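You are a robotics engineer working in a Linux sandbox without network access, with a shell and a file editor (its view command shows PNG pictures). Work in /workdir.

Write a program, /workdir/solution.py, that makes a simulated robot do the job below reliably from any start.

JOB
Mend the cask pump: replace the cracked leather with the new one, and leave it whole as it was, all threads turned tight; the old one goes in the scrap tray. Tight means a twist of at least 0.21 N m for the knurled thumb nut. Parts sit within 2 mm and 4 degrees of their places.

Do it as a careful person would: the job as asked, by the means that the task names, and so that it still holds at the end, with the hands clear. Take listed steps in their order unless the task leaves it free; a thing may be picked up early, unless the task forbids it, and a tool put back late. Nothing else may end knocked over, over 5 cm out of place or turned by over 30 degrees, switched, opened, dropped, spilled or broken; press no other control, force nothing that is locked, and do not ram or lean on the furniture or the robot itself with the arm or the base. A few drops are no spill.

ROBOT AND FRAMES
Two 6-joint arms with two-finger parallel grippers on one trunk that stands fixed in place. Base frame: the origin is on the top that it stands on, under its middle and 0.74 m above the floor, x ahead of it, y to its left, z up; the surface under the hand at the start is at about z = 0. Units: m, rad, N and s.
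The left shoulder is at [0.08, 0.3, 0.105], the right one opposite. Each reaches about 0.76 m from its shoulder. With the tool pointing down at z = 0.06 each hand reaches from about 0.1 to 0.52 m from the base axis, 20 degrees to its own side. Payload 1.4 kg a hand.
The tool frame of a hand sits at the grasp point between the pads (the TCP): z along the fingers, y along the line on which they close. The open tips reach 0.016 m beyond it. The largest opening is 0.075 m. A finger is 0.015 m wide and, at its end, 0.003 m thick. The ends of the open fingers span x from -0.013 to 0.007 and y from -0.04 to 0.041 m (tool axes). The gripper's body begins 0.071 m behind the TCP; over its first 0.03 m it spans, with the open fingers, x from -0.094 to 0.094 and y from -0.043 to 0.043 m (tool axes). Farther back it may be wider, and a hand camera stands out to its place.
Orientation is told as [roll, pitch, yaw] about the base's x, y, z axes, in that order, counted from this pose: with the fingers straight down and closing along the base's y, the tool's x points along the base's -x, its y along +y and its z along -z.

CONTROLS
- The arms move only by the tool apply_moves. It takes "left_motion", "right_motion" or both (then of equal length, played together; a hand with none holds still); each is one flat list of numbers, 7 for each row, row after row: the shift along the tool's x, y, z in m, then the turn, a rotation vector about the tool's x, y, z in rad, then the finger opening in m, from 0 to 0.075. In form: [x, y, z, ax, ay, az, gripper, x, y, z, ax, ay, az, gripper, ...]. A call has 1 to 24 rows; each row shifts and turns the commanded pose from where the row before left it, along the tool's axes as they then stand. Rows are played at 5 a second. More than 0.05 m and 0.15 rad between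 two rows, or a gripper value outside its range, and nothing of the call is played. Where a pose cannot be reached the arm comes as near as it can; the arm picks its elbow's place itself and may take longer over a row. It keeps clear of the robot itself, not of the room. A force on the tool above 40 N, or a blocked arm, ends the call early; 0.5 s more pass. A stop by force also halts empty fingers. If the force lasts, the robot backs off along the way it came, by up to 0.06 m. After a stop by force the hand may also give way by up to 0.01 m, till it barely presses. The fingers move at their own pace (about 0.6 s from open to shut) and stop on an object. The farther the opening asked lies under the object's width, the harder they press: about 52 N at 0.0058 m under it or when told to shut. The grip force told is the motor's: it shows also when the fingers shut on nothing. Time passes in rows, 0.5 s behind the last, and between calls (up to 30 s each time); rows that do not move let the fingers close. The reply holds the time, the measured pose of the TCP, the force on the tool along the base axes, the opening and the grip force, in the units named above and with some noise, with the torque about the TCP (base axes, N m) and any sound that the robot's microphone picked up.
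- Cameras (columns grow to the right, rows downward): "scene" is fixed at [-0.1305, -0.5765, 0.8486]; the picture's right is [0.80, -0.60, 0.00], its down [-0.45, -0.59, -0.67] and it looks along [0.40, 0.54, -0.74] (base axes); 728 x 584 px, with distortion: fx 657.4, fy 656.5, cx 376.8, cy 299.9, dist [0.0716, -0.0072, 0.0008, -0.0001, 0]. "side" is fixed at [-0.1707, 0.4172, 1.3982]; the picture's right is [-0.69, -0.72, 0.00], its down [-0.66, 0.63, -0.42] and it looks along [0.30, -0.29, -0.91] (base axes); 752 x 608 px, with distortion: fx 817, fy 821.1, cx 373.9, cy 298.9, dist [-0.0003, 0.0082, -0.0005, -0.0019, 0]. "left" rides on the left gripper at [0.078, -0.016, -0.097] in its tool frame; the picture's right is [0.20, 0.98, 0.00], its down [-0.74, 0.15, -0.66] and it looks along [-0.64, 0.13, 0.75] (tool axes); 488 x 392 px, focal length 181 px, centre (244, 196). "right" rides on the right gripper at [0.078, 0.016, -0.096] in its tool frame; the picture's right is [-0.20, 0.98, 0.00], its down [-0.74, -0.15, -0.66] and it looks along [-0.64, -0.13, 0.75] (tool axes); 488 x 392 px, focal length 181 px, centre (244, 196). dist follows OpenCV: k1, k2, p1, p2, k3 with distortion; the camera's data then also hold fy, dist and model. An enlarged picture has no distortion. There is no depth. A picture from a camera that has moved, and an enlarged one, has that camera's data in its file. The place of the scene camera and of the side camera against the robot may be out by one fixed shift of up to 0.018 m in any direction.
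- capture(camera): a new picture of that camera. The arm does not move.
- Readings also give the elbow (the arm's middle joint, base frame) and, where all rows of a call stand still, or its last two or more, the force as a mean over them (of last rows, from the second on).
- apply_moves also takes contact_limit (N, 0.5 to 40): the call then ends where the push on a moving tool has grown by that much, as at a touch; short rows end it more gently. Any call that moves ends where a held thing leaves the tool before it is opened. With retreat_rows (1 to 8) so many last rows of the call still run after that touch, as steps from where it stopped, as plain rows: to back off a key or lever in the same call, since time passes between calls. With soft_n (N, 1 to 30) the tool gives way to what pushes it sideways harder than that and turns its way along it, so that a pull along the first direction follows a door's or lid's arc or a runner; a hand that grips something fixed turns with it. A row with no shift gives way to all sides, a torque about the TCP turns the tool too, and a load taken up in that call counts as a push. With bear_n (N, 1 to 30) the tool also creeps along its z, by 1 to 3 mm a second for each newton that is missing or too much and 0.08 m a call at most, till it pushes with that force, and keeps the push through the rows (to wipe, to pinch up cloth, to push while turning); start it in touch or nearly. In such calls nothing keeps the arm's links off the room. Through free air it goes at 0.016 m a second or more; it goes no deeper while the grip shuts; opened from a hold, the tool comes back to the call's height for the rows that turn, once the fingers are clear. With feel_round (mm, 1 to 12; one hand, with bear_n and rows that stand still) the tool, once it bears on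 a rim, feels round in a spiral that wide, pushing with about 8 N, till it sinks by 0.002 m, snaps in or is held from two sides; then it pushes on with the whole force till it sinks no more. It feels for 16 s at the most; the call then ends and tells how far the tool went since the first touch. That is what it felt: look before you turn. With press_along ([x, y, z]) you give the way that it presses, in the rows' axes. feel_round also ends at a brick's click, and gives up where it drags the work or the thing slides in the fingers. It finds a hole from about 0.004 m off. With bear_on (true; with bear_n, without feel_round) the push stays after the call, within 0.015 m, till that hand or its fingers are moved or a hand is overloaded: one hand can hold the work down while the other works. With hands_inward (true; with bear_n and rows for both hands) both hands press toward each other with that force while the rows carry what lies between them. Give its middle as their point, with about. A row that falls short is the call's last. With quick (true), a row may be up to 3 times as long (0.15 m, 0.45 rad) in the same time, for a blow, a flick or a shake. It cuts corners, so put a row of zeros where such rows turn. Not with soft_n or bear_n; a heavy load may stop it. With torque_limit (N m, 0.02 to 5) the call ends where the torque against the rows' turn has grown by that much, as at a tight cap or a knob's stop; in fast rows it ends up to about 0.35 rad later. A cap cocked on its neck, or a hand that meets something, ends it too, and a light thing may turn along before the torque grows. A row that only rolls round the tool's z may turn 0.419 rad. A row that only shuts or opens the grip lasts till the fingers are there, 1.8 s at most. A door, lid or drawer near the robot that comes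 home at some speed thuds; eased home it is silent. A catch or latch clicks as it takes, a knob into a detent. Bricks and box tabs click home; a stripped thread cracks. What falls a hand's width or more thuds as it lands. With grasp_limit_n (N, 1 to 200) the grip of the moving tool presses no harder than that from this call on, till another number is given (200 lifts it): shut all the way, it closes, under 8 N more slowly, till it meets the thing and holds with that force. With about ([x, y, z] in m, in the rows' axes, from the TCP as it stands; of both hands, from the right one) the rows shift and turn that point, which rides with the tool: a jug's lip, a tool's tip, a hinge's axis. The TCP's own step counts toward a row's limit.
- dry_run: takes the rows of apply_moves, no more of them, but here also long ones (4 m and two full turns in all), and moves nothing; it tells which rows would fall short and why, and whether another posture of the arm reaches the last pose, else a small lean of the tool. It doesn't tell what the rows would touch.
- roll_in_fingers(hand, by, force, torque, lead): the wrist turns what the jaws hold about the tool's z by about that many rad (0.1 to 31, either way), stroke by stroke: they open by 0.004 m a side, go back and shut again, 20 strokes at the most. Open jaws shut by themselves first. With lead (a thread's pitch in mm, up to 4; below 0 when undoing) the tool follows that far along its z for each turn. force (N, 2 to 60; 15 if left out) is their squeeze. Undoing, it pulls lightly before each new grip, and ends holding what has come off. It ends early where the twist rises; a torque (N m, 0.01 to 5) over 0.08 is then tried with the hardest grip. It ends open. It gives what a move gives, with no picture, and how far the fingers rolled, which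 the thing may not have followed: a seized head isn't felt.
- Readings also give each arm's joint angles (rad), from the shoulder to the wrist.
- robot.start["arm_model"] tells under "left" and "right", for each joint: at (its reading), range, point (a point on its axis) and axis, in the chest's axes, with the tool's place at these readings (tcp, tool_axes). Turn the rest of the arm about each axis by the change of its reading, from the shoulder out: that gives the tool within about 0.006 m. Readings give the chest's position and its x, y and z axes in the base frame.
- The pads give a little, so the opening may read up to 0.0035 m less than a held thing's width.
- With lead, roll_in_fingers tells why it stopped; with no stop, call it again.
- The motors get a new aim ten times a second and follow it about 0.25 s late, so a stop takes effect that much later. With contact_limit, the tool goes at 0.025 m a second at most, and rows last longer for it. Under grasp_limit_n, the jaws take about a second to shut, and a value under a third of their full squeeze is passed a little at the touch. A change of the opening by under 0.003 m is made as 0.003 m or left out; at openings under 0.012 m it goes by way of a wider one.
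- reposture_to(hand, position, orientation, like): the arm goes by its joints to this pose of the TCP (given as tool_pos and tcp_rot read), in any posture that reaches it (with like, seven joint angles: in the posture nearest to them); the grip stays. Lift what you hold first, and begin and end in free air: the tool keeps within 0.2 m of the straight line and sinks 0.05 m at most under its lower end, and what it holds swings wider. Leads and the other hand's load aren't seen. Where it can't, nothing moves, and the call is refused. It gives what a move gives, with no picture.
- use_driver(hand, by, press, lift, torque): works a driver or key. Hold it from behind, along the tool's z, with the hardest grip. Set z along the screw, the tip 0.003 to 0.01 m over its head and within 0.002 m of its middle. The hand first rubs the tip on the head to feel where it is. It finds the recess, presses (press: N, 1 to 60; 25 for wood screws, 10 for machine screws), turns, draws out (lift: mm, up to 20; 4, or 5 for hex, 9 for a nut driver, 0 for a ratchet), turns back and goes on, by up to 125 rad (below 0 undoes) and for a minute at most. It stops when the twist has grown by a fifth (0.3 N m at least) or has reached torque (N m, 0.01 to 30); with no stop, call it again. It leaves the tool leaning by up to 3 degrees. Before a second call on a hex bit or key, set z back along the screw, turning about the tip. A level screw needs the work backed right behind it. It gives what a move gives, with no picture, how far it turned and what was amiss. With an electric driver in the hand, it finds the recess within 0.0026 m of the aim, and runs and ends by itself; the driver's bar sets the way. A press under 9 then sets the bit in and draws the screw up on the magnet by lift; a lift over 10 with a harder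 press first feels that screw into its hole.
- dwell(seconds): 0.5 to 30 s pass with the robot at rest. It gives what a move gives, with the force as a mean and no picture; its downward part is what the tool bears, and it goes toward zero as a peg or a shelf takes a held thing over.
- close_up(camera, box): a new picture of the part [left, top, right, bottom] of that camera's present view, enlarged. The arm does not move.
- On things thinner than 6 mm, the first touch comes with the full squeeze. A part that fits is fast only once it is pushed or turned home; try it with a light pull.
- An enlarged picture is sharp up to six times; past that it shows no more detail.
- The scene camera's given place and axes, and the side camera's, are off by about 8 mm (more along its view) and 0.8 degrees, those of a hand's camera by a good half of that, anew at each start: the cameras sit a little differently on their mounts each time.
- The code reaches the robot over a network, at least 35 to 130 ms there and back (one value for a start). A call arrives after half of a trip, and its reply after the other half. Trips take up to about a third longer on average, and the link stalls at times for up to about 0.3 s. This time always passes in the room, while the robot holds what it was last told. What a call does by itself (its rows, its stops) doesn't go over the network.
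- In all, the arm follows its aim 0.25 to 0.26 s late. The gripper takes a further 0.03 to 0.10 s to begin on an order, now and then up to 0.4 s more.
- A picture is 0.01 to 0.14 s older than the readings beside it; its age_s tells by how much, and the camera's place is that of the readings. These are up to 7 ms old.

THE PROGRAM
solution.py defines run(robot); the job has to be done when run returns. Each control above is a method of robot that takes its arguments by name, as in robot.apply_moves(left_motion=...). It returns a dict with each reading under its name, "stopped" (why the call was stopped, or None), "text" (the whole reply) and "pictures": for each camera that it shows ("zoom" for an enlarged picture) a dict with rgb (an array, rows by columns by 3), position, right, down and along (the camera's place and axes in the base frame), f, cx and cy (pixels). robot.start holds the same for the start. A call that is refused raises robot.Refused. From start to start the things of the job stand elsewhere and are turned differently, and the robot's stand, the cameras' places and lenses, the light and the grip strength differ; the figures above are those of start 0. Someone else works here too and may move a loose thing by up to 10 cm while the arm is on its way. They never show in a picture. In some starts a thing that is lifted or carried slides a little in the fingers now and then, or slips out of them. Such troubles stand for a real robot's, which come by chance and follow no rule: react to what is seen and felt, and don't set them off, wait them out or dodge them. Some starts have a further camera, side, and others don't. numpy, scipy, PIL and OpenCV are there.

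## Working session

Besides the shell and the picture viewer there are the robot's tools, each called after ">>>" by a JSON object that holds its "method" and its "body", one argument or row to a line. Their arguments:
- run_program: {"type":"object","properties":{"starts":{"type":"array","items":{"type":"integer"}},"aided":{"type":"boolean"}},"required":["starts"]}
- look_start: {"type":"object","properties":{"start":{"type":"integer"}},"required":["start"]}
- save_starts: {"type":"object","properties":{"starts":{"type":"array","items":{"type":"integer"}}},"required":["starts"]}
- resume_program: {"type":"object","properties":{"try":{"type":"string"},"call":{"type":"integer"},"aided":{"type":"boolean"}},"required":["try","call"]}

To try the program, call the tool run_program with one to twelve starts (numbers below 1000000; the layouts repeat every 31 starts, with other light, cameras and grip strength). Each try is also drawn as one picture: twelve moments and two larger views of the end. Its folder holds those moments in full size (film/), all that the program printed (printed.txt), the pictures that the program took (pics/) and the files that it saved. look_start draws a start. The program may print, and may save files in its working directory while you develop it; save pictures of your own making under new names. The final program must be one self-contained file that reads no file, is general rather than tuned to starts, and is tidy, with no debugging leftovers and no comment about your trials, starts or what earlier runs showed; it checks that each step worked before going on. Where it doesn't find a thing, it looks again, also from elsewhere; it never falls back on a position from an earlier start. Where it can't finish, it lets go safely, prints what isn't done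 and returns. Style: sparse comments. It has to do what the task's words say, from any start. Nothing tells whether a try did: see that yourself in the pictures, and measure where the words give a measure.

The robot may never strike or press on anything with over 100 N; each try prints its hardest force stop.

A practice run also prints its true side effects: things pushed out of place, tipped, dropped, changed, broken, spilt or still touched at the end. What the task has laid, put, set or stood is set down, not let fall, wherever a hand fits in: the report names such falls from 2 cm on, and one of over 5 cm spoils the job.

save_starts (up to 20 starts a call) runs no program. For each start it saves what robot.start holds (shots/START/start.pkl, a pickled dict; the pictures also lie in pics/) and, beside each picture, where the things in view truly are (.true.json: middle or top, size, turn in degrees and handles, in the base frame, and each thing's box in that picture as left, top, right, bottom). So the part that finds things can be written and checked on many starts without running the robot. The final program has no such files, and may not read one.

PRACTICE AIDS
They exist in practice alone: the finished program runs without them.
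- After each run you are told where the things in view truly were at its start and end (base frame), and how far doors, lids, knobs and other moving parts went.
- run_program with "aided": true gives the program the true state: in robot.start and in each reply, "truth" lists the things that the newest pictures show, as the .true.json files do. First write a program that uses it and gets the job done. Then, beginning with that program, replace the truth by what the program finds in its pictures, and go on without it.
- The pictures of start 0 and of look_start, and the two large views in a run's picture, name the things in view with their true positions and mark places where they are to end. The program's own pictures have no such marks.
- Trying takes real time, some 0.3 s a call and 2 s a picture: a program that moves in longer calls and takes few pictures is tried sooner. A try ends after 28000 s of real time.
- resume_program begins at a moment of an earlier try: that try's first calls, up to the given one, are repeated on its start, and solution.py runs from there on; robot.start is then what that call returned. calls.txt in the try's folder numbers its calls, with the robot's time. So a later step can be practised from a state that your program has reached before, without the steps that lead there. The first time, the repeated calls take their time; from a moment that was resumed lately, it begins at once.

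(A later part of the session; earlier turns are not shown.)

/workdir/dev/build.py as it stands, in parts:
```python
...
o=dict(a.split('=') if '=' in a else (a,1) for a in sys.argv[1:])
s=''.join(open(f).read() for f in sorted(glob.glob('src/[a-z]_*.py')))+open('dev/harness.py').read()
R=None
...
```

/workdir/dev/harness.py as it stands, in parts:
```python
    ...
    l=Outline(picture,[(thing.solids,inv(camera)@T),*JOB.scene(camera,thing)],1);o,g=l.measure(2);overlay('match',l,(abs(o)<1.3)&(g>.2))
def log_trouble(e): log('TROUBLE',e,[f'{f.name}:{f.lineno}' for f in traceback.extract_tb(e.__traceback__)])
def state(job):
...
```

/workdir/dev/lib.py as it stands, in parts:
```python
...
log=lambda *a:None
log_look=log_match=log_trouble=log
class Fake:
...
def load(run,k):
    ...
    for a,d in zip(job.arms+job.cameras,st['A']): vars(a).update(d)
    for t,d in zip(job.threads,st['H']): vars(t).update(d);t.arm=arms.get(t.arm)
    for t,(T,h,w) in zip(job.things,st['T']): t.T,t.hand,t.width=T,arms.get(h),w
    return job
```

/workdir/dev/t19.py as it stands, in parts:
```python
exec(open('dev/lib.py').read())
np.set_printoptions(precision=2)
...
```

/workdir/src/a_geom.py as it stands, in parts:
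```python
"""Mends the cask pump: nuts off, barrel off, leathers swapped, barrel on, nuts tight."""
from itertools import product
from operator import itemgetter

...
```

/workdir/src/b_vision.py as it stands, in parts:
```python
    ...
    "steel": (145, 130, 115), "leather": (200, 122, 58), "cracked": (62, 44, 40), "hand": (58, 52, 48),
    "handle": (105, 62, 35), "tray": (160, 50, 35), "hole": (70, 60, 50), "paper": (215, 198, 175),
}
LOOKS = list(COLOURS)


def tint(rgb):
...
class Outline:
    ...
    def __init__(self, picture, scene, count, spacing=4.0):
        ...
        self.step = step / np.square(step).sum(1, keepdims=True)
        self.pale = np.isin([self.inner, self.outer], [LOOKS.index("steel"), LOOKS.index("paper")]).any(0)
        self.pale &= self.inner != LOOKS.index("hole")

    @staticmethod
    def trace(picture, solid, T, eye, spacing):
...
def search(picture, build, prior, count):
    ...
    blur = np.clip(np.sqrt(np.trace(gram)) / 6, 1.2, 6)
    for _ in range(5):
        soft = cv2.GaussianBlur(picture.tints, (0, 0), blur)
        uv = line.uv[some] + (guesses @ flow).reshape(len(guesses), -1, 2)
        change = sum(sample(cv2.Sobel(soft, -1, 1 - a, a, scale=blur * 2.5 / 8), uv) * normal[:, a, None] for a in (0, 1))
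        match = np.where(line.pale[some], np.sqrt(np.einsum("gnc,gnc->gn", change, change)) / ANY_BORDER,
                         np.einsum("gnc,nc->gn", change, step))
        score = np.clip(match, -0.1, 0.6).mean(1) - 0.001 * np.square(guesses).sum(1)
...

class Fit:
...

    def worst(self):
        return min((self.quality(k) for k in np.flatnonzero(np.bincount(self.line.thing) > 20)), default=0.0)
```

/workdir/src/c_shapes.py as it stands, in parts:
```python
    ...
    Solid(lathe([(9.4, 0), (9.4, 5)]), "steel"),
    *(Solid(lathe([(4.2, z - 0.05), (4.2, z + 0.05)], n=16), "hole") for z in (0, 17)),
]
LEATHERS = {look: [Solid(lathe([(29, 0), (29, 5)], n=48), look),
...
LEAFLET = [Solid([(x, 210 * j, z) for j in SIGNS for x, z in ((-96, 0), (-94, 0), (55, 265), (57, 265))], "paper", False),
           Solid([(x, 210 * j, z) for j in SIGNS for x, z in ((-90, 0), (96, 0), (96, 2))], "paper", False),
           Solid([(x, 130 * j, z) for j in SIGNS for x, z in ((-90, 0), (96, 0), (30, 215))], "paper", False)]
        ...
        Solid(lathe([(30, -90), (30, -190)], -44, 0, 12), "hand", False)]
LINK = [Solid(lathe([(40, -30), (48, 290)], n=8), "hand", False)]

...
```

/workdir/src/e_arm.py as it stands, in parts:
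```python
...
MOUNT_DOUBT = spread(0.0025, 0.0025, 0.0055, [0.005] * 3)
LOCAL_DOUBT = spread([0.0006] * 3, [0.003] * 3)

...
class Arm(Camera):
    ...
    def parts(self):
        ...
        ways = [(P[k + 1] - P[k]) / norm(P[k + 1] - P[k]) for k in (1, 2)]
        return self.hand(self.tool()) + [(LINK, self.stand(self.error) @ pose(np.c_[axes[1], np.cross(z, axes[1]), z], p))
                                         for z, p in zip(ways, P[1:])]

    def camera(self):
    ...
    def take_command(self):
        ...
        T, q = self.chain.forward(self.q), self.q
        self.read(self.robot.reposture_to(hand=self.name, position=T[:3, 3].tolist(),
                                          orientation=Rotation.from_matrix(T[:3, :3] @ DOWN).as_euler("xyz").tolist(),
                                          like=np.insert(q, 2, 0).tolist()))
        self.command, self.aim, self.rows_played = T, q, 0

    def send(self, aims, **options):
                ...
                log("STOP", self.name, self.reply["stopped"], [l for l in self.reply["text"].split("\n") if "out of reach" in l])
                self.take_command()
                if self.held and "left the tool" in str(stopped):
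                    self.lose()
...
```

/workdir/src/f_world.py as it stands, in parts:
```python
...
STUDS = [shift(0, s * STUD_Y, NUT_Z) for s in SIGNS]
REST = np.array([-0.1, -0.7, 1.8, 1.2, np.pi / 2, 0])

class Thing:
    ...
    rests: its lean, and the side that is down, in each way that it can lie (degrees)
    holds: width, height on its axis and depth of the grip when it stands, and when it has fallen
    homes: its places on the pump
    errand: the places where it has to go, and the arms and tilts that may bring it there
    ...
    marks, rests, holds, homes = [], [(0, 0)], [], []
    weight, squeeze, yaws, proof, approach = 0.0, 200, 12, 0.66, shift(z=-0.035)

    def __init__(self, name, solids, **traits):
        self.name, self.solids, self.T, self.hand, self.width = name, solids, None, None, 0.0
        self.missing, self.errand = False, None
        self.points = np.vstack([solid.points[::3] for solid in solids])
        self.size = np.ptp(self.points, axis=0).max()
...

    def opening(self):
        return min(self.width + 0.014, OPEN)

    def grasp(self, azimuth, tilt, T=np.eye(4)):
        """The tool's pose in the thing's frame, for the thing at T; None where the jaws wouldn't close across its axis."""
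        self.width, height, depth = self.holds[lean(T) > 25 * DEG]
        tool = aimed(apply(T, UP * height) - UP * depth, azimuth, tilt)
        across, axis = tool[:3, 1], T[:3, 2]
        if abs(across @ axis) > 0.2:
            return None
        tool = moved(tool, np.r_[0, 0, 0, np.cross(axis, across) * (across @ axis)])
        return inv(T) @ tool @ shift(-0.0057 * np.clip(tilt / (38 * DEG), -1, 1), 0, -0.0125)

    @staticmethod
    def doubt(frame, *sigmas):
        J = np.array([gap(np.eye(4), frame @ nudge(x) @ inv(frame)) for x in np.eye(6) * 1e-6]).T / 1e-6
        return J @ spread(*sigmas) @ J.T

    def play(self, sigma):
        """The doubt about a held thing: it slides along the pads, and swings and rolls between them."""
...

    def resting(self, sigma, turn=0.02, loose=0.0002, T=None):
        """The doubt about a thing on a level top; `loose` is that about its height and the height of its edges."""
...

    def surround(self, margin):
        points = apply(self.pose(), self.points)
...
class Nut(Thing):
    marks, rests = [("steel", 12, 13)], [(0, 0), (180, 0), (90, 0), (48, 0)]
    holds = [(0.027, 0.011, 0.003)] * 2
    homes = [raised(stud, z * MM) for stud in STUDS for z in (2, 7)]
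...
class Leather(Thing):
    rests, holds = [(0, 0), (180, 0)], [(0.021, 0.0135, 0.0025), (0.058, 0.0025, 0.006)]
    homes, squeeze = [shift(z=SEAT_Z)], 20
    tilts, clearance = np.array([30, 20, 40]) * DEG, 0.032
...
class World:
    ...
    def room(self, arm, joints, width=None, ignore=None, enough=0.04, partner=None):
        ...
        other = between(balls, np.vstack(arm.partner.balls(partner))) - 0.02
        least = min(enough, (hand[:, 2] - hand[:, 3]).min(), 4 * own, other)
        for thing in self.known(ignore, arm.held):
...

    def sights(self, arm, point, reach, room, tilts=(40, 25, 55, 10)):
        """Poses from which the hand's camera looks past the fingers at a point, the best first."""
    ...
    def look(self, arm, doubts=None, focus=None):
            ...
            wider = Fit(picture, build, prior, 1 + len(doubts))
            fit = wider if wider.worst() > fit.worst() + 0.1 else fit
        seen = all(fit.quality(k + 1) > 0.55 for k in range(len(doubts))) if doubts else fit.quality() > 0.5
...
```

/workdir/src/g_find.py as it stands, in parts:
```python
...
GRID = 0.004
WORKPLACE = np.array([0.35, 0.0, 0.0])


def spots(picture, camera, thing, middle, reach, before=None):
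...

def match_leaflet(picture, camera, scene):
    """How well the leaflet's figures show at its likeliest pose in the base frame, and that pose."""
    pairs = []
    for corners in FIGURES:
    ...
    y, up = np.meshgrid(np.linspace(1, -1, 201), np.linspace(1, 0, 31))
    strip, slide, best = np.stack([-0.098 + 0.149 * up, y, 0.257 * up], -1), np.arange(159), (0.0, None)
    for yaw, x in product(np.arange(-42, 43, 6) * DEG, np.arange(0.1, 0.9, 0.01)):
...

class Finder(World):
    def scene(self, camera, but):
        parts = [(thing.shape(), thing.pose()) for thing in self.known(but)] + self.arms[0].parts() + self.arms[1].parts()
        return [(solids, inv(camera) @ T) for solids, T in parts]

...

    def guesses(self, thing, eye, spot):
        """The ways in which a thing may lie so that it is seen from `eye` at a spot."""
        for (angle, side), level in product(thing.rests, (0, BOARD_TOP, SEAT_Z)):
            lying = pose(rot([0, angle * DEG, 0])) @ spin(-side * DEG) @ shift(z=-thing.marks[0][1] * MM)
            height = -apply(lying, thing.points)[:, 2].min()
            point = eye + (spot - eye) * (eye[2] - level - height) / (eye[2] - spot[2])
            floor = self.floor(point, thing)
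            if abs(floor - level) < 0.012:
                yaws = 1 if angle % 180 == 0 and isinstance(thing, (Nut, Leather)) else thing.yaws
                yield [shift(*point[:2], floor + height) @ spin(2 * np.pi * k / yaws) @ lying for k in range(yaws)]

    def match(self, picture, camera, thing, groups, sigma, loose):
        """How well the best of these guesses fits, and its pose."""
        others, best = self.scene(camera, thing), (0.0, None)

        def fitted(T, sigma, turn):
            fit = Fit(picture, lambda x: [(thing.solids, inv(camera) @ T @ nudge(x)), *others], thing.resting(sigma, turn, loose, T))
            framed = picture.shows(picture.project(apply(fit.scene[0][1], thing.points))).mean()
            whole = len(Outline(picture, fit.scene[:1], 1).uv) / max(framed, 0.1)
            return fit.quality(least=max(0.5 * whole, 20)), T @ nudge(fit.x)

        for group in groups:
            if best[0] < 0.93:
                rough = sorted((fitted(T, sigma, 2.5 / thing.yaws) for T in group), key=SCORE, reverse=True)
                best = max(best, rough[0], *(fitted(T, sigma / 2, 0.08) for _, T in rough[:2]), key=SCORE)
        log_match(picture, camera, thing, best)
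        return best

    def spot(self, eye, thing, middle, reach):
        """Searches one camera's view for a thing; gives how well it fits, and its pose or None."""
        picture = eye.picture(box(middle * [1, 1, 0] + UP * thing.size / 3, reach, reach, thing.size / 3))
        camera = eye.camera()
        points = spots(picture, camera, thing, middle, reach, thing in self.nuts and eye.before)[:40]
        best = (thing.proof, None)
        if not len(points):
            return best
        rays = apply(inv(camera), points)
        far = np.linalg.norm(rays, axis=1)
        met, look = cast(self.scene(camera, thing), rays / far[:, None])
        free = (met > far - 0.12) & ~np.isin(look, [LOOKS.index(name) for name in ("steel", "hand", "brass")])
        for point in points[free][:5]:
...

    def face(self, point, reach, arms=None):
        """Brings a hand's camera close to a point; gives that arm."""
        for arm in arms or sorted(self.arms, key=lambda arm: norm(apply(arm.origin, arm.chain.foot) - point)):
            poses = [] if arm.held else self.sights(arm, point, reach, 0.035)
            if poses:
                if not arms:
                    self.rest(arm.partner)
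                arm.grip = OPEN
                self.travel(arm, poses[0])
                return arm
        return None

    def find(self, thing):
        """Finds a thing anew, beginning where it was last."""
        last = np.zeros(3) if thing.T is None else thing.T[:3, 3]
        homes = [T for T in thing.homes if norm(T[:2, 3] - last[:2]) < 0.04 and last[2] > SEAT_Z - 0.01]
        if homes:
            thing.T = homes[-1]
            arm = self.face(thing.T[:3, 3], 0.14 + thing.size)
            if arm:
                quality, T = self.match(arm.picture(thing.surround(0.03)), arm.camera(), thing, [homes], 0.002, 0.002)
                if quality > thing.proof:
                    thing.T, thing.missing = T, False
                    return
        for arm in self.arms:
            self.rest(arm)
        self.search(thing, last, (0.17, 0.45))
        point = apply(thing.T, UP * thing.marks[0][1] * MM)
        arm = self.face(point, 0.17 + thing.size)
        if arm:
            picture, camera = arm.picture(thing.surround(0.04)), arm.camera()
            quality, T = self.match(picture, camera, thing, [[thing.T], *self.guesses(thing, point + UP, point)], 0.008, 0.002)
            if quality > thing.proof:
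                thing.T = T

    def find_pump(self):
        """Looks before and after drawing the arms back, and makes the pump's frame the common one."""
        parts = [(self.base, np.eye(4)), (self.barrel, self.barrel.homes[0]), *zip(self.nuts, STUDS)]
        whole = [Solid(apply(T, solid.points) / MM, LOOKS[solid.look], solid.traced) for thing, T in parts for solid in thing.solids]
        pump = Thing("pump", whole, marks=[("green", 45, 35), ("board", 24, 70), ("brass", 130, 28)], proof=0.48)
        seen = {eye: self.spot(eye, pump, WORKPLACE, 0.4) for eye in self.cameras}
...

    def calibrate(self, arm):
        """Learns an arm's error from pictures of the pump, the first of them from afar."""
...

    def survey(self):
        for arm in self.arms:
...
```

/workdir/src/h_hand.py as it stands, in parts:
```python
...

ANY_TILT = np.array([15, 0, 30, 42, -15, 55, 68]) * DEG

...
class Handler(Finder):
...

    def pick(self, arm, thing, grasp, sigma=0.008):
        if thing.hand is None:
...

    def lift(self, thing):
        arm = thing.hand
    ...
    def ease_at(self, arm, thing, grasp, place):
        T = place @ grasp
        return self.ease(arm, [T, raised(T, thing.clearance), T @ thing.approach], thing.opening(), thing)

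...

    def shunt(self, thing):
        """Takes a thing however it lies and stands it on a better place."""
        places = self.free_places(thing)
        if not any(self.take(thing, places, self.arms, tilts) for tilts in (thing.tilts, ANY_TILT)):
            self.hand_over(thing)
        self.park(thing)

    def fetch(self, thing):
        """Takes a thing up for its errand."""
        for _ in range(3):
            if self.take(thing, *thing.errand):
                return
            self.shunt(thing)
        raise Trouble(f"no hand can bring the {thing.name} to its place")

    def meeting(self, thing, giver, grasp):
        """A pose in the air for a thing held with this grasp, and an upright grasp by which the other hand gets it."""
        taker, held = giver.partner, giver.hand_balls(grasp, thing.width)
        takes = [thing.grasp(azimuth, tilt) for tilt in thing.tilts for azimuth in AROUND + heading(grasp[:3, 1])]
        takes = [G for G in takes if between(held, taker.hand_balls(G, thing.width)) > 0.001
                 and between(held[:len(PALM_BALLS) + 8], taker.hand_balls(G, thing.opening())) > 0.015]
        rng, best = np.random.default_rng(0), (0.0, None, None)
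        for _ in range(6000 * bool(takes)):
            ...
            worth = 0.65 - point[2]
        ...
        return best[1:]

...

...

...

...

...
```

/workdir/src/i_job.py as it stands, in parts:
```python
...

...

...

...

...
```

View /tmp/m.png

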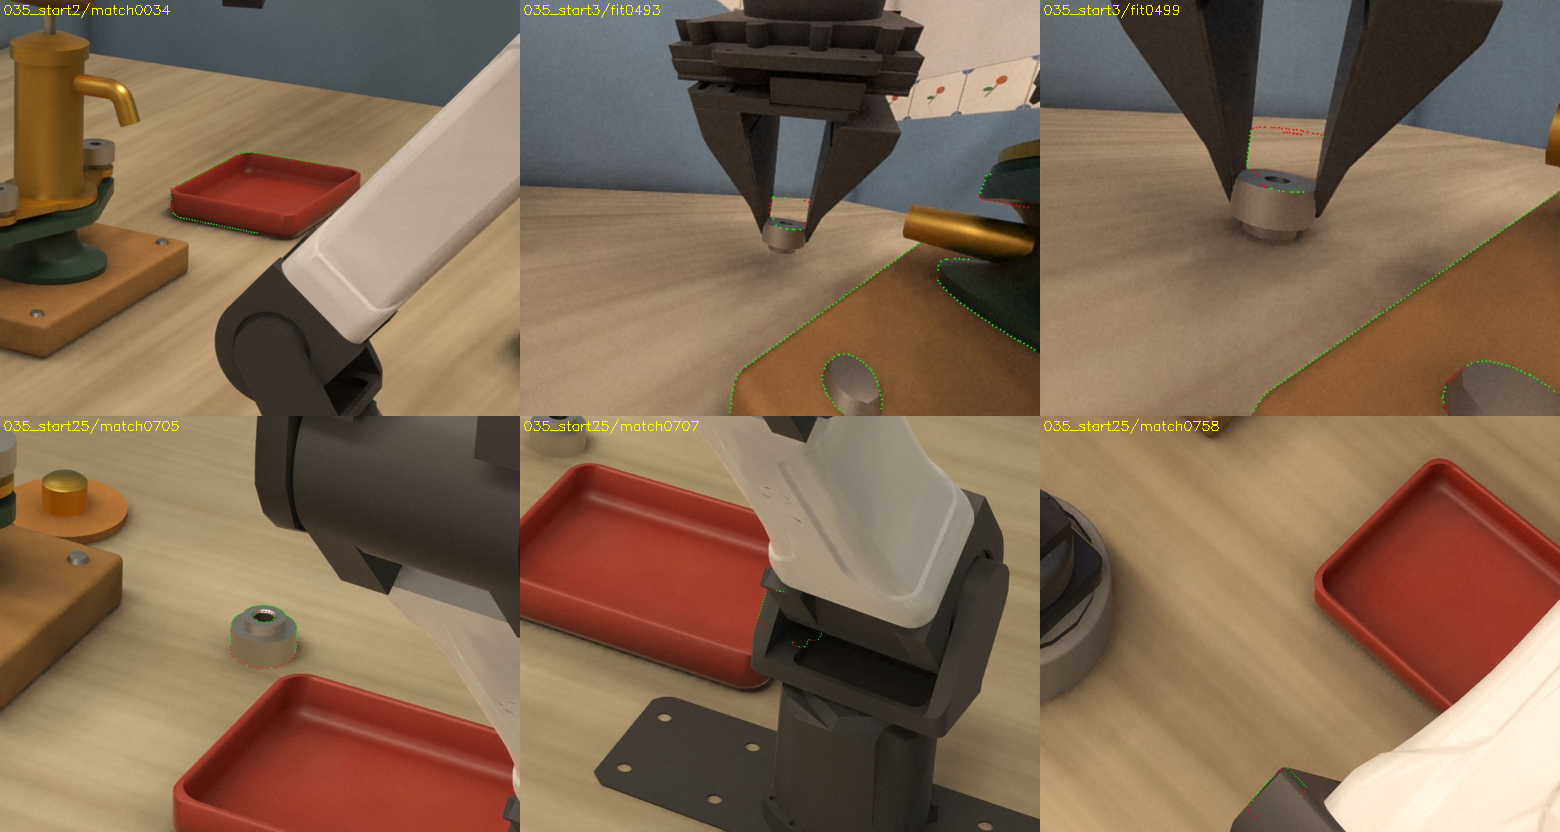

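```bash
cd /workdir; cp -r src dev/src_035; cat > /tmp/e.py <<'E'
exec(open('dev/ed.py').read())
edit('b_vision.py','''"hole": (70, 60, 50), "paper": (215, 198, 175),
''','''"hole": (70, 60, 50), "paper": (215, 198, 175),
    "steel face": (150, 150, 150),
''','''[LOOKS.index("steel"), LOOKS.index("paper")]).any(0)''','''PALE).any(0)''',
'''LOOKS = list(COLOURS)
''','''LOOKS = list(COLOURS)
PALE = [LOOKS.index(name) for name in ("steel", "steel face", "paper")]
''','''least)


    def worst''','''least)

    def worst''')
edit('c_shapes.py','''    *(Solid(lathe([(4.2, z - 0.05), (4.2, z + 0.05)], n=16), "hole") for z in (0, 17)),
''','''    *(Solid(lathe([(r, z), (r, z + way)]), "steel face") for r, z, way in ((13.9, 17, 0.02), (13.9, 5, -0.02), (9.4, 0, -0.02))),
    *(Solid(lathe([(4.2, z - 0.05), (4.2, z + 0.05)], n=16), "hole") for z in (0, 17)),
''','''Solid([(x, 210 * j, z) for j in SIGNS for x, z in ((-90, 0), (96, 0), (96, 2))], "paper", False),''',
'''Solid(list(product((-90, 96), (-210, 210), (0, 2))), "paper", False),''',
'''LINK = [''','''FOOT = [Solid(lathe([(45, 0), (62, 70), (62, 135)], n=12), "hand", False),
        Solid(list(product((-38, 38), (-102, 102), (0, 6))), "hand", False)]
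LINK = [''')
edit('e_arm.py','LOCAL_DOUBT = spread([0.0006] * 3, [0.003] * 3)','LOCAL_DOUBT = spread([0.0009] * 3, [0.003] * 3)',
'''        return self.hand(self.tool()) + [(LINK, self.stand(self.error) @ pose(np.c_[axes[1], np.cross(z, axes[1]), z], p))
                                         for z, p in zip(ways, P[1:])]
''','''        links = [(LINK, pose(np.c_[axes[1], np.cross(z, axes[1]), z], p)) for z, p in zip(ways, P[1:])]
        return self.hand(self.tool()) + [(solids, self.stand(self.error) @ T) for solids, T in (*links, (FOOT, shift(*P[0])))]
''','''        self.read(self.robot.reposture_to(hand=self.name, position=T[:3, 3].tolist(),
                                          orientation=Rotation.from_matrix(T[:3, :3] @ DOWN).as_euler("xyz").tolist(),
                                          like=np.insert(q, 2, 0).tolist()))
        self.command, self.aim, self.rows_played = T, q, 0
''','''        with suppress(self.robot.Refused):
            self.read(self.robot.reposture_to(hand=self.name, position=T[:3, 3].tolist(), like=np.insert(q, 2, 0).tolist(),
                                              orientation=Rotation.from_matrix(T[:3, :3] @ DOWN).as_euler("xyz").tolist()))
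            self.command, self.aim, self.rows_played = T, q, 0
''','''                self.take_command()
                if self.held and''','''                self.command, self.aim = self.chain.forward(self.q), self.q
                self.take_command()
                if self.held and''')
edit('a_geom.py','from itertools import product\n','from contextlib import suppress\nfrom itertools import product\n')

edit('f_world.py','''    holds: width, height on its axis and depth of the grip when it stands, and when it has fallen
''','''    rights: the lean from which it falls upright (degrees)
    holds: width, height on its axis and depth of the grip: when it stands, when it has fallen, and by its ends
''','''    weight, squeeze, yaws, proof, approach = 0.0, 200, 12, 0.66, shift(z=-0.035)''',
'''    weight, squeeze, rights, yaws, proof, approach = 0.0, 200, 25, 12, 0.6, shift(z=-0.035)''',
'''    def opening(self):''','''    def middle(self, T=None):
        return apply(self.pose() if T is None else T, UP * self.marks[0][1] * MM)

    def touching(self, T, floor=0.0):
        return raised(T, floor - apply(T, self.points)[:, 2].min())

    def settled(self, T, floor=0.0):
        """How it comes to rest when it is let go at T."""
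        rests = [angle * DEG for angle, _ in self.rests if (angle == 0) == (lean(T) < self.rights * DEG)]
        turn = min((rest - lean(T) for rest in rests), key=abs, default=0.0)
        axis, middle = np.cross(UP, T[:3, 2]), self.middle(T)
        return self.touching(pose(rot(axis * turn / (norm(axis) + 1e-12)), middle) @ shift(*-middle) @ T, floor)

    def opening(self):''',
'''        self.points = np.vstack([solid.points[::3] for solid in solids])''','''        self.points = np.vstack([solid.points[::2] for solid in solids])
        self.points = self.points[ConvexHull(self.points).vertices]''')
span('f_world.py','    def grasp(self','    @staticmethod','''    def grasp(self, azimuth, tilt, T=np.eye(4)):
        """The tool's pose in the thing's frame, for the thing at T; None where the hand doesn't fit it."""
        tool = aimed(np.zeros(3), azimuth, tilt)
        across, axis = tool[:3, 1], T[:3, 2]
        along = across @ axis
        if not (abs(along) < 0.2 or abs(along) > 0.99 and len(self.holds) > 2):
            return None
        _, height, depth = self.hold(inv(T) @ tool, T)
        tool = moved(tool, np.r_[apply(T, UP * height) - UP * depth, np.cross(axis, across) * along * (abs(along) < 0.2)])
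        grasp = inv(T) @ tool @ shift(-0.0057 * np.clip(tilt / (38 * DEG), -1, 1), 0, -0.0125)
        return grasp if distance(PALM_BALLS, self.solids, inv(grasp), 0.01) > 0 else None

    def hold(self, grasp, T):
        return self.holds[2 if abs(grasp[2, 1]) > 0.9 else int(lean(T) > 25 * DEG)]

''')
span('f_world.py','    def resting(self','    def surround','''    def resting(self, sigma, turn=0.02, loose=0.0002, tip=0.005, T=None):
        """The doubt about a thing on a level top: along it, about the vertical, in height and in lean."""
        frame = pose((self.pose() if T is None else T)[:3, :3].T, self.middle(np.eye(4)))
        return self.doubt(frame, sigma, sigma, loose, tip, tip, turn)

''')
edit('f_world.py','''[(0, 0), (180, 0), (90, 0), (48, 0)]
    holds = [(0.027, 0.011, 0.003)] * 2''','''[(0, 0), (180, 0), (90, 0)]
    holds = [(0.027, 0.011, 0.005), (0.027, 0.011, 0.0055), (0.017, 0.0085, 0.008)]''',
'''    homes, squeeze = [shift(z=SEAT_Z)], 20''','''    homes, squeeze, rights = [shift(z=SEAT_Z)], 20, 78''',
'''self.name, self.solids, self.T, self.hand, self.width = name, solids, None, None, 0.0
        self.missing, self.errand = False, None''','''self.name, self.solids, self.T, self.hand = name, solids, None, None
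        self.missing, self.errand, self.width = False, None, self.holds[0][0] if self.holds else 0.0''',
'''        least = min(enough, (hand[:, 2] - hand[:, 3]).min(), 4 * own, other)''',
'''        table = (hand[:, 2] - hand[:, 3] + 0.004 * (hand[:, 3] < 0.003)).min()  # the fingertips may touch it
        least = min(enough, table, 4 * own, other)''',
'''            fit = wider if wider.worst() > fit.worst() + 0.1 else fit''',
'''            if wider.worst() > max(fit.worst() + 0.1, 0.68) and wider.hits.sum() > fit.hits.sum():
                fit = wider''')
edit('f_world.py','''        self.points = np.vstack([solid.points[::2] for solid in solids])
        self.points = self.points[ConvexHull(self.points).vertices]''','''        self.points = np.vstack([solid.points[::3] for solid in solids])''')

# finding
span('g_find.py','def match_leaflet','    pairs = []','''def leaflet_votes(picture, camera, scene):
    """How well the leaflet's figures show, for each turn about the base and each place in cm after that turn."""
''')
span('g_find.py','    strip, slide, best =','class Finder','''    strip, slide, scores = np.stack([-0.098 + 0.149 * up, y, 0.257 * up], -1), np.arange(len(LEAFLET_YS)), []
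    for yaw, x in product(LEAFLET_YAWS, LEAFLET_XS):
        uv = picture.project(apply(inv(camera) @ spin(yaw) @ shift(x), strip))
        outer, inner = np.where(picture.shows(uv), sample(blue, np.clip(uv, -9, 9999)), np.nan)[row, column + slide]
        votes = np.clip((outer - inner) / 0.25, -1, 1)
        scores.append(np.nansum(votes, 0) / np.sqrt(len(votes) * (np.isfinite(votes).sum(0) + 1)))
    scores = np.maximum(scores, 0).reshape(len(LEAFLET_YAWS), len(LEAFLET_XS), -1) ** 2
    return 0.3 * scores + 0.7 * maximum_filter(scores, (1, 5, 3))


''')
edit('g_find.py','''WORKPLACE = np.array([0.35, 0.0, 0.0])
''','''WORKPLACE = np.array([0.35, 0.0, 0.0])
LEAFLET_YAWS, LEAFLET_XS, LEAFLET_YS = np.arange(-42, 43, 6) * DEG, np.arange(0.1, 0.9, 0.01), np.linspace(0.79, -0.79, 159)
''')
span('g_find.py','    def guesses(self','    def face(self','''    def guesses(self, thing, eye, spot):
        """The ways in which a thing may lie so that it is seen from `eye` at a spot."""
        for (angle, side), level in product(thing.rests, (0, BOARD_TOP, SEAT_Z)):
            lying = pose(rot([0, angle * DEG, 0])) @ spin(-side * DEG) @ shift(*-thing.middle(np.eye(4)))
            height = -apply(lying, thing.points)[:, 2].min()
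            point = eye + (spot - eye) * (eye[2] - level - height) / (eye[2] - spot[2])
            floor = self.floor(point, thing)
            if abs(floor - level) < 0.012:
                yaws = 1 if angle % 180 == 0 and isinstance(thing, (Nut, Leather)) else thing.yaws
                yield [shift(*point[:2], floor + height) @ spin(2 * np.pi * k / yaws) @ lying for k in range(yaws)]

    def match(self, picture, camera, thing, groups, sigma, loose, tip=0.005):
        """How well the best of these guesses fits, and its pose."""
        others, best = self.scene(camera, thing), (0.0, None)

        def fitted(T, sigma, turn):
            fit = Fit(picture, lambda x: [(thing.solids, inv(camera) @ T @ nudge(x)), *others],
                      thing.resting(sigma, turn, loose, tip, T))
            framed = picture.shows(picture.project(apply(fit.scene[0][1], thing.points))).mean()
            whole = len(Outline(picture, fit.scene[:1], 1).uv) / max(framed, 0.1)
            return fit.quality(least=max((len(fit.hits) + whole) / 2.1, 20)), T @ nudge(fit.x)

        for group in groups:
            if best[0] < 0.93:
                rough = sorted((fitted(T, sigma, 2.5 / thing.yaws) for T in group), key=SCORE, reverse=True)
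                best = max(best, rough[0], *(fitted(T, sigma / 2, 0.08) for _, T in rough[:2]), key=SCORE)
        log_match(picture, camera, thing, best)
        return best

    def spot(self, eye, thing, middle, reach):
        """Searches one camera's view for a thing; gives how well it fits, and its pose or None."""
        picture = eye.picture(box(middle * [1, 1, 0] + UP * thing.size / 3, reach, reach, thing.size / 3))
        camera = eye.camera()
        points = spots(picture, camera, thing, middle, reach, thing in self.nuts and eye.before)[:40]
        best = (thing.proof, None)
        if not len(points):
            return best
        rays = apply(inv(camera), points)
        far = np.linalg.norm(rays, axis=1)
        met, look = cast(self.scene(camera, thing), rays / far[:, None])
        free = (met > far - 0.12) & ~np.isin(look, PALE + [LOOKS.index(name) for name in ("hole", "hand", "brass")])
        for point in points[free][:5]:
            picture = eye.picture(box(point, 0.6 * thing.size + 0.04))
            groups = self.guesses(thing, eye.camera()[:3, 3], point)
            found = self.match(picture, eye.camera(), thing, groups, 0.003 + thing.size / 9, 0.001 + thing.size / 100, 0.008)
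            best = max(best, found, key=SCORE)
            if best[0] > thing.proof + 0.17:
                break
        return best

    def eyes(self, point):
        """Sets of cameras, one after another, each ready to look at a point."""
        yield self.cameras
        for arm in self.nearest_arms(point):
            poses = sorted(self.sights(arm, point * [1, 1, 0], 0.4, 0.04, (5, 20, 35)), key=lambda T: T[0, 3])
            for T in poses[:1] + poses[1:][-1:]:
                self.rest(arm.partner)
                self.travel(arm, T)
                yield [arm, *self.cameras]

    def candidates(self, thing, middle, reaches):
        for eyes in self.eyes(middle):
            for reach in reaches:
                T = max((self.spot(eye, thing, middle, reach) for eye in eyes), key=SCORE)[1]
                if T is not None:
                    yield T
        raise Lost(thing, "can't be found")

    def nearest_arms(self, point):
        return sorted(self.arms, key=lambda arm: norm(apply(arm.origin, arm.chain.foot) - point))

''')
span('g_find.py','    def face(self','    def calibrate','''    def face(self, point, reach, arms=None):
        """Brings a hand's camera close to a point; gives that arm."""
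        for arm in arms or self.nearest_arms(point):
            poses = [] if arm.held else self.sights(arm, point, reach, 0.035)
            if poses:
                if not arms:
                    self.rest(arm.partner)
                arm.grip = OPEN
                self.travel(arm, poses[0])
                return arm
        return None

    def at_home(self, thing, last):
        """Looks whether a thing that was last over the pump is on its place there, perhaps askew."""
        homes = [T for T in thing.homes if norm(T[:2, 3] - last[:2]) < 0.04 and last[2] > SEAT_Z - 0.01]
        if not homes:
            return False
        thing.T, thing.missing = homes[-1], False
        arm = self.face(thing.T[:3, 3], 0.14 + thing.size)
        if not arm:
            return False
        self.look(arm)
        for sigma, loose, tip in ((0.002, 0.002, 0.03), (0.008, 0.004, 0.15)):
            quality, T = self.match(arm.picture(thing.surround(0.03)), arm.camera(), thing, [homes], sigma, loose, tip)
            if quality > 0.7:
                thing.T = T
                return self.look(arm, {thing: thing.resting(0.002, 0.02, 0.002, 0.02)}, thing.surround(0.04))
        return False

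    def find(self, thing):
        """Finds a thing anew, beginning where it was last, and makes sure of it from close by."""
        last = thing.T[:3, 3]
        if self.at_home(thing, last):
            return
        thing.missing = True
        self.stand_back()
        for T in self.candidates(thing, last, (0.17, 0.45)):
            point = thing.middle(T)
            thing.T, thing.missing = thing.settled(T, self.floor(point, thing)), False
            arm = self.face(point, 0.17 + thing.size)
            if not arm:
                return
            groups = [[thing.T], *self.guesses(thing, point + UP, point)]
            quality, T = self.match(arm.picture(thing.surround(0.03)), arm.camera(), thing, groups, 0.008, 0.002)
            if quality > thing.proof:
                thing.T = thing.settled(T, self.floor(thing.middle(T), thing))
                return
            thing.missing = True

    def note_leaflet(self, eyes):
        """Adds these cameras' votes for the leaflet's pose; tells whether it is sure."""
        for eye in eyes:
            self.votes += leaflet_votes(eye.picture(), inv(self.mast.T) @ eye.camera(), self.scene(eye.camera(), self.leaflet))
        yaw, x, y = np.unravel_index(self.votes.argmax(), self.votes.shape)
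        if self.votes.max() > 0.25:
            self.leaflet.T = self.mast.T @ spin(LEAFLET_YAWS[yaw]) @ shift(LEAFLET_XS[x], LEAFLET_YS[y])
            log_leaflet(self)
        return self.votes.max() > 0.7

    def draw_back(self, arm):
        """Up and back from the start, after a swing toward the middle if that leaves more room."""
        def way(swing):
            aside = arm.joints() + [swing, 0, 0, 0, 0, swing]
            path = [*np.linspace(arm.joints(), aside, 5), *np.linspace(aside, np.r_[aside[0], REST[1:]], 16)]
            return min(self.room(arm, joints, enough=0.012) for joints in path[6:]) - 0.1 * swing, path

        arm.follow(max(map(way, (0, 0.08, 0.16, 0.24)), key=SCORE)[1])

    def find_pump(self):
        """Looks before and after drawing the arms back, and makes the pump's frame the common one."""
        parts = [(self.base, np.eye(4)), (self.barrel, self.barrel.homes[0]), *zip(self.nuts, STUDS)]
        whole = [Solid(apply(T, solid.points) / MM, LOOKS[solid.look], solid.traced) for thing, T in parts for solid in thing.solids]
        pump = Thing("pump", whole, marks=[("green", 45, 35), ("board", 24, 70), ("brass", 130, 28)], proof=0.45)
        seen = {eye: self.spot(eye, pump, WORKPLACE, 0.4) for eye in self.cameras}
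        pump.T = max(seen.values(), key=SCORE)[1]
        self.things.append(pump)
        self.note_leaflet(self.cameras + self.arms)
        for arm in self.arms:
            self.draw_back(arm)
        self.note_leaflet(self.cameras + self.arms)
        seen = {eye: max(seen[eye], self.spot(eye, pump, WORKPLACE, 0.4), key=SCORE) for eye in self.cameras}
        pump.T = max(seen.values(), key=SCORE)[1]
        if pump.T is None:
            pump.T = next(self.candidates(pump, WORKPLACE, (0.4,)))
        self.things.remove(pump)
        for eye in self.cameras + self.arms:
            T = seen.get(eye, (0, None))[1]
            T = pump.T if T is None or norm(gap(T, pump.T)) > 0.15 else T
            eye.origin = inv(shift(*T[:2 if eye in self.arms else 3, 3]) @ spin(heading(T[:3, 0])))
        for thing in self.known():
            thing.T = self.arms[0].origin @ thing.T
        for thing, T in parts:
            thing.T = T

    def find_leaflet(self):
        """The drawn-back hands are above its top, so they may swing round to look for it."""
        sure = self.note_leaflet([])
        for arm, turn in product(self.arms, (-0.4, -0.8, REST[0])):
            if not sure:
                arm.follow(np.linspace(arm.joints(), np.r_[turn, REST[1:3], 1.45, REST[4:]], 6), rest=2)
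                sure = self.note_leaflet([arm, *self.cameras])

''')
span('g_find.py','    def survey(self',None,'''    def look_round(self):
        for arm in self.arms:
            arm.take_command()
            arm.find_mount()
        self.find_pump()
        self.find_leaflet()
        for arm in self.arms:
            arm.find_mount()

    def survey(self):
        self.stand_back()
        for arm in self.arms:
            self.calibrate(arm)
        for eye in self.cameras:
            eye.before = eye.picture(box(np.zeros(3), 0.35, 0.45, 0))
        for thing in (self.tray, self.new):
            thing.T = thing.settled(next(self.candidates(thing, np.zeros(3), (0.4,))))
''')
edit('g_find.py','''class Finder(World):
''','''class Finder(World):
    votes = 0.0

''')
edit('f_world.py','''    def sights(self''','''    def stand_back(self):
        for arm in self.arms:
            self.rest(arm)

    def sights(self''')

# handling
span('h_hand.py','    def pick(self','    def lift(self','''    def check_place(self, arm, thing, sigma, margin):
        """Looks at a thing that should stand within about sigma of where it is thought to be."""
        loose, tip = (0.0015, 0.04) if thing.over_pump() else (0.0003, 0.005)
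        doubt = thing.resting(sigma, 0.03 if thing.upright() else 0.15, loose, tip)
        if not any(self.look(arm, {thing: doubt}, thing.surround(margin * scale)) for scale in (1, 0.7)):
            raise Lost(thing, "isn't where it should be")

    def pick(self, arm, thing, grasp):
        self.rest(arm.partner)
        thing.width = thing.hold(grasp, thing.T)[0]
        arm.grip, tool = thing.opening(), thing.T @ grasp
        azimuth = heading(np.cross(tool[:3, 1], UP))
        tilt = -np.arctan2(tool[2, 0], -tool[2, 2])

        def check(sigma, margin):
            self.check_place(arm, thing, sigma, margin)
            turn = 0 if abs(thing.T[2, 2]) > 0.9 else gap(tool, thing.T @ grasp)[5]
            fresh = thing.grasp(azimuth + turn, tilt, thing.T)
            if fresh is None or self.room(arm, arm.solve(thing.T @ fresh), ignore=thing) < -0.004:
                raise Lost(thing, "has moved")
            return thing.T @ fresh

        lookout = raised(tool @ thing.approach, 0.4 * thing.size)
        self.travel(arm, lookout if self.ease(arm, [lookout]) > 0 else tool @ thing.approach)
        self.travel(arm, check(0.008, 0.05) @ thing.approach)
        arm.move(check(0.003, 0.035) @ shift(z=-0.005), 0.006)
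        self.grip(arm, thing, check(0.0015, 0.03))

''')
span('h_hand.py','    def shunt(self','    def hover(self','''    def shunt(self, thing):
        """Takes a thing however it lies and sets it down in a better way."""
        if not thing.upright():
            return self.turn_up(thing)
        places = self.free_places(thing)
        if not any(self.take(thing, places, self.arms, tilts) for tilts in (thing.tilts, ANY_TILT)):
            raise Lost(thing, "lies where no hand can take it")
        return self.park(thing)

    def fetch(self, thing):
        """Takes a thing up for its errand."""
        for _ in range(6):
            if self.take(thing, *thing.errand):
                return
            self.shunt(thing)
        raise Trouble(f"no hand can bring the {thing.name} to its place")

    def turning_places(self, arm, thing):
        """Free points of the table, each with an azimuth along which the hand can lean far both ways."""
        for point in self.free_points(thing):
            ease, azimuth = max((self.ease(arm, [aimed(point + UP * 0.025, azimuth, tilt * DEG) @ back for tilt in (45, -35)
                                                 for back in (np.eye(4), thing.approach)], OPEN, thing, 0.015), azimuth)
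                                for azimuth in AROUND)
            if ease > 0.6:
                yield point, azimuth

    def turn_up(self, thing):
        """Sets a fallen thing down so that it leans less, or at least so that the next grip can bring that about."""
        best = (-np.inf, None, None, None)
        for arm in self.arms:
            takes = self.takes(thing, thing.T, [arm], ANY_TILT)
            for (point, azimuth), (ease, _, grasp) in product(islice(self.turning_places(arm, thing), 1), takes):
                for turn, tilt in product((90, -90) if abs(grasp[2, 1]) > 0.9 else (0,), range(-55, 60, 5)):
                    place = thing.touching(aimed(point, azimuth + turn * DEG, tilt * DEG) @ inv(grasp))
                    rest = lean(thing.settled(place))
                    fall = abs(lean(place) - rest)
                    if (rest < DEG or fall < 17 * DEG) and 0.2 * ease - rest - fall > best[0]:
                        both = min(ease, self.ease_at(arm, thing, grasp, place))
                        if both > 0:
                            best = max(best, (0.2 * both - rest - fall, arm, grasp, place), key=SCORE)
        _, arm, grasp, place = best
        if arm is None:
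            raise Lost(thing, "lies where no hand can take it")
        log("turn up", thing.name, arm.name, round(lean(thing.T) / DEG), round(lean(place) / DEG), round(180 - lean(thing.T @ grasp) / DEG), place[:3, 3] * 1000)
        self.pick(arm, thing, grasp)
        self.lift(thing)
        self.put(thing, [thing.touching(place @ grasp @ thing.T)])

''')
edit('h_hand.py','''            if not any(self.look(arm, {thing: thing.play(sigma)}, thing.surround(0.05)) for sigma in (0.002, 0.006)):
                self.check_hold(thing)
''','''            if not self.look(arm, {thing: thing.play(0.002)}, thing.surround(0.035)):
                self.look(arm, {thing: thing.play(thing.size / 20)}, thing.surround(0.025))
''','ANY_TILT = np.array([15, 0, 30, 42, -15, 55, 68]) * DEG','ANY_TILT = np.array([15, 0, 30, 40, 45, -15, -30, -35]) * DEG',
'''        thing.T = shift(*gap(place, thing.T)[:2]) @ place
        self.withdraw(arm, thing)
        if not self.look(arm, {thing: thing.resting(0.002, 0.02, 0.002 if thing.over_pump() else 0.0004)}, thing.surround(0.03)):
            raise Lost(thing, "doesn't stand where it was put")
''','''        thing.T = thing.settled(shift(*gap(place, thing.T)[:2]) @ place, apply(place, thing.points)[:, 2].min())
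        self.withdraw(arm, thing)
        self.check_place(arm, thing, 0.0025, 0.03)
''','''        on_pump = place[2, 3] >= SEAT_Z''','''        on_pump = place[2, 3] > SEAT_Z - MM''',
'''        return self.ease(arm, [T, raised(T, thing.clearance), T @ thing.approach], thing.opening(), thing)''',
'''        return self.ease(arm, [T, raised(T, thing.clearance), T @ thing.approach], thing.hold(grasp, place)[0] + SPARE, thing)''')
span('h_hand.py','    def free_places(self','    def park(self','''    def foot_near(self, point):
        arm = self.nearest_arms(point)[0]
        return apply(arm.origin, arm.chain.foot)

    def free_points(self, thing):
        """Points of the table that have room for a thing and keep the arms' ways open, the nearest first."""
        ends = [(apply(arm.origin, arm.chain.foot), np.zeros(3)) for arm in self.arms]
        ends += [(self.foot_near(t.T[:3, 3]), t.T[:3, 3]) for t in (self.tray, self.new) if t.hand is None]
        ways, here = np.vstack([np.linspace(a, b, 20) for a, b in ends]), thing.pose()[:3, 3]
        points = apply(self.mast.T, list(product(np.arange(0.16, 0.53, 0.025), np.arange(-0.4, 0.41, 0.025), [0])))
        for point in sorted(points, key=lambda point: norm(point - here)):
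            ball = np.r_[point + UP * 0.01, thing.size / 3 + 0.05][None]
            if (norm(point - self.foot_near(point)) > 0.22 and (thing is not self.barrel or cdist([point], ways).min() > 0.13)
                    and all(distance(ball, t.solids, t.pose(), 0.1) > 0.03 * (t is self.leaflet) for t in self.known(thing))):
                yield point

    def free_places(self, thing):
        held = heading(inv(thing.T)[:3, 2]) if thing.hand else 0
        return [shift(*point) @ spin(heading(point - self.foot_near(point)) - held + turn * DEG)
                for point in self.free_points(thing) for turn in (0, -30, 30)]

''')
edit('f_world.py','return min(self.width + 0.014, OPEN)','return min(self.width + SPARE, OPEN)','''REST = np''','''SPARE = 14 * MM
REST = np''')
edit('a_geom.py','from itertools import product','from itertools import islice, product')

edit('i_job.py','''        if thing.over_pump() or not thing.upright():
            self.shunt(thing)
''','''        for _ in range(5):
            if thing.upright() and thing.T[2, 3] < 0.003:
                return
            self.shunt(thing)
        raise Trouble(f"the {thing.name} doesn't come to stand on the table")
''','''    def stand_back(self):
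        for arm in self.arms:
            self.rest(arm)

''','','''        self.seat_new()
        self.fetch(barrel)''','''        self.seat_new()
        self.stand_back()
        self.fetch(barrel)''','''        grasp = nut.grasp(azimuth, self.tilt)
        if nut.hand:''','''        grasp, nut.width = nut.grasp(azimuth, self.tilt), nut.holds[0][0]
        if nut.hand:''','''                    if lost:
''','''                    if lost and lost.T is not None:
''','''(lost and norm(''','''(lost and lost.T is not None and norm(''',
'''        self.new.errand =''','''        self.old.errand = [], self.arms, self.old.tilts
        self.new.errand =''','''return [self.survey,''','''return [lambda: (self.look_round(), self.survey()),''')
edit('dev/harness.py','def log_trouble','''def log_leaflet(j):
    T=inv(j.mast.T)@j.leaflet.T;log('leaflet',round(j.votes.max(),2),T[:2,3]*1000,round(heading(T[:3,0])/DEG),[(t["centre"], t["yaw"] + 90) for t in SPY.start.get("truth", []) if t["name"] == "leaflet"])
def log_trouble''','''t.arm=arms.get(t.arm)
''','''t.arm=arms.get(t.arm);t.nut.errand=any_way_round(t.stud),[t.arm],[t.tilt]
''')
edit('dev/lib.py','log_look=log_match','log_leaflet=log_look=log_match')
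E
python /tmp/e.py; cat > dev/t18.py <<'E'
exec(open('dev/lib.py').read())
from multiprocessing import Pool
cv2.setNumThreads(1)
def one(s):
    r=Fake(s);t=r.tr['leaflet'];o=str(s);j=Job(r);L=shift(*t['centre'][:2])@spin((t['yaw']+90)*DEG)
    j.base.T=shift(*r.C);j.barrel.T=raised(j.base.T,FLANGE_Z)
    for eyes in (j.arms+j.cameras[1:],j.cameras[:1]):
        j.note_leaflet(eyes);T=j.leaflet.T
        o+=f" | {j.votes.max():.2f} "+('NONE' if T is None else f"{np.round((T[:2,3]-t['centre'][:2])*1000)} {heading(T[:3,0])/DEG-t['yaw']-90:.0f}")
        a=j.arms[0];P=[];a.follow=P.extend;j.draw_back(a)
        d=[distance(np.vstack(a.balls(q)),LEAFLET,L,.2)*1000 for q in P];b=[distance(np.vstack(a.balls(q)),BARREL,j.barrel.T,.2)*1000 for q in P]
        o+=f" swing {P[-1][0]-P[0][0]:.2f} leaf {d[0]:.0f} {min(d[5:]):.0f} bar {min(b):.0f}"
    return o
with Pool() as p:
    for o in p.imap(one,range(31)): print(o)
E
python dev/t18.py
```

```text
0 | 0.39 [-3. 31.] 4 swing 0.00 leaf 18 18 bar 200 | 0.80 [-10.  11.] -2 swing 0.00 leaf 18 18 bar 200
1 | 0.45 [-9.  0.] 1 swing 0.00 leaf 54 54 bar 36 | 0.99 [1. 2.] 1 swing 0.00 leaf 54 54 bar 36
2 | 0.29 [-7. 22.] 22 swing 0.00 leaf 63 63 bar 68 | 0.93 [  1. -10.] -2 swing 0.00 leaf 63 63 bar 68
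3 | 0.52 [-29. -32.] 1 swing 0.00 leaf 27 27 bar 77 | 1.00 [ 7. 12.] 1 swing 0.00 leaf 27 27 bar 77
4 | 0.79 [ 5. 21.] -2 swing 0.00 leaf 77 77 bar 125 | 1.23 [-5. 11.] -2 swing 0.00 leaf 77 77 bar 125
5 | 0.57 [-19. -13.] 1 swing 0.00 leaf 36 36 bar 67 | 0.78 [ 1. -9.] 1 swing 0.00 leaf 36 36 bar 67
6 | 0.60 [ -2. -10.] -6 swing 0.00 leaf 13 13 bar 105 | 1.21 [-16.  -1.] 0 swing 0.00 leaf 13 13 bar 105
7 | 0.54 [ 5. 17.] -1 swing 0.00 leaf 66 66 bar 69 | 0.98 [-14.   5.] -1 swing 0.00 leaf 66 66 bar 69
8 | 0.71 [19. 32.] 2 swing 0.00 leaf 57 57 bar 169 | 0.78 [ 7. 25.] 2 swing 0.00 leaf 57 57 bar 169
9 | 0.80 [-2. -6.] 1 swing 0.00 leaf 100 100 bar 68 | 1.44 [-4.  3.] 1 swing 0.00 leaf 100 100 bar 68
10 | 0.46 [-16.   8.] 3 swing 0.00 leaf 39 39 bar 102 | 1.17 [-14.  18.] 3 swing 0.00 leaf 39 39 bar 102
11 | 0.29 [  0. -15.] -3 swing 0.00 leaf 118 118 bar 68 | 0.88 [-6.  0.] 3 swing 0.00 leaf 118 118 bar 68
12 | 0.87 [-10. -10.] 1 swing 0.00 leaf 44 33 bar 27 | 1.36 [-16.   2.] 1 swing 0.00 leaf 44 33 bar 27
13 | 0.71 [-10.  -5.] -3 swing 0.00 leaf 15 15 bar 125 | 1.03 [-10.  -5.] -3 swing 0.00 leaf 15 15 bar 125
14 | 0.50 [ -7. -14.] -5 swing 0.00 leaf 31 31 bar 36 | 1.08 [-13. -12.] 1 swing 0.00 leaf 31 31 bar 36
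15 | 0.64 [-27.  -3.] -2 swing 0.00 leaf 15 15 bar 124 | 1.05 [-16.   6.] -2 swing 0.00 leaf 15 15 bar 124
16 | 0.34 [-40.  12.] 0 swing 0.00 leaf 58 58 bar 36 | 0.99 [-0.  7.] 0 swing 0.00 leaf 58 58 bar 36
17 | 0.49 [-22. -10.] 0 swing 0.00 leaf 54 54 bar 70 | 0.87 [-5.  4.] 0 swing 0.00 leaf 54 54 bar 70
18 | 0.41 [7. 5.] 0 swing 0.00 leaf 136 136 bar 68 | 1.15 [-2. -6.] 0 swing 0.00 leaf 136 136 bar 68
19 | 0.60 [-28.  -8.] 0 swing 0.00 leaf 21 21 bar 200 | 0.89 [-8.  2.] 0 swing 0.00 leaf 21 21 bar 200
20 | 0.61 [-14.  -4.] 3 swing 0.00 leaf 74 74 bar 168 | 1.00 [ 6. -4.] 3 swing 0.00 leaf 74 74 bar 168
21 | 0.46 [ 10. -33.] 3 swing 0.00 leaf 112 112 bar 68 | 1.07 [-4. -4.] 3 swing 0.00 leaf 112 112 bar 68
22 | 1.04 [-21.  -8.] 1 swing 0.00 leaf 80 80 bar 200 | 1.62 [-9. -1.] 1 swing 0.00 leaf 80 80 bar 200
23 | 0.55 [0. 2.] -1 swing 0.00 leaf 55 55 bar 200 | 1.19 [0. 2.] -1 swing 0.00 leaf 55 55 bar 200
24 | 0.72 [-6. -4.] 0 swing 0.00 leaf 53 53 bar 125 | 1.26 [-6. -4.] 0 swing 0.00 leaf 53 53 bar 125
25 | 0.35 [ 6. -4.] -4 swing 0.24 leaf -14 31 bar 14 | 0.45 [ 6. -4.] -4 swing 0.24 leaf -14 31 bar 14
26 | 0.74 [-12.  -6.] 2 swing 0.00 leaf 23 23 bar 109 | 1.08 [-12.  -6.] 2 swing 0.00 leaf 23 23 bar 109
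27 | 0.35 [-5. 11.] -4 swing 0.00 leaf 32 32 bar 128 | 0.82 [-11.  15.] 2 swing 0.00 leaf 32 32 bar 128
28 | 0.38 [-7. -6.] 2 swing 0.00 leaf 70 70 bar 34 | 1.07 [-5. 14.] 2 swing 0.00 leaf 70 70 bar 34
29 | 0.69 [-13.   3.] 0 swing 0.00 leaf 19 19 bar 187 | 1.10 [-13.   3.] 0 swing 0.00 leaf 19 19 bar 187
30 | 0.48 [-12.  -5.] 0 swing 0.00 leaf 64 64 bar 125 | 0.97 [-12.  -5.] 0 swing 0.00 leaf 64 64 bar 125
```

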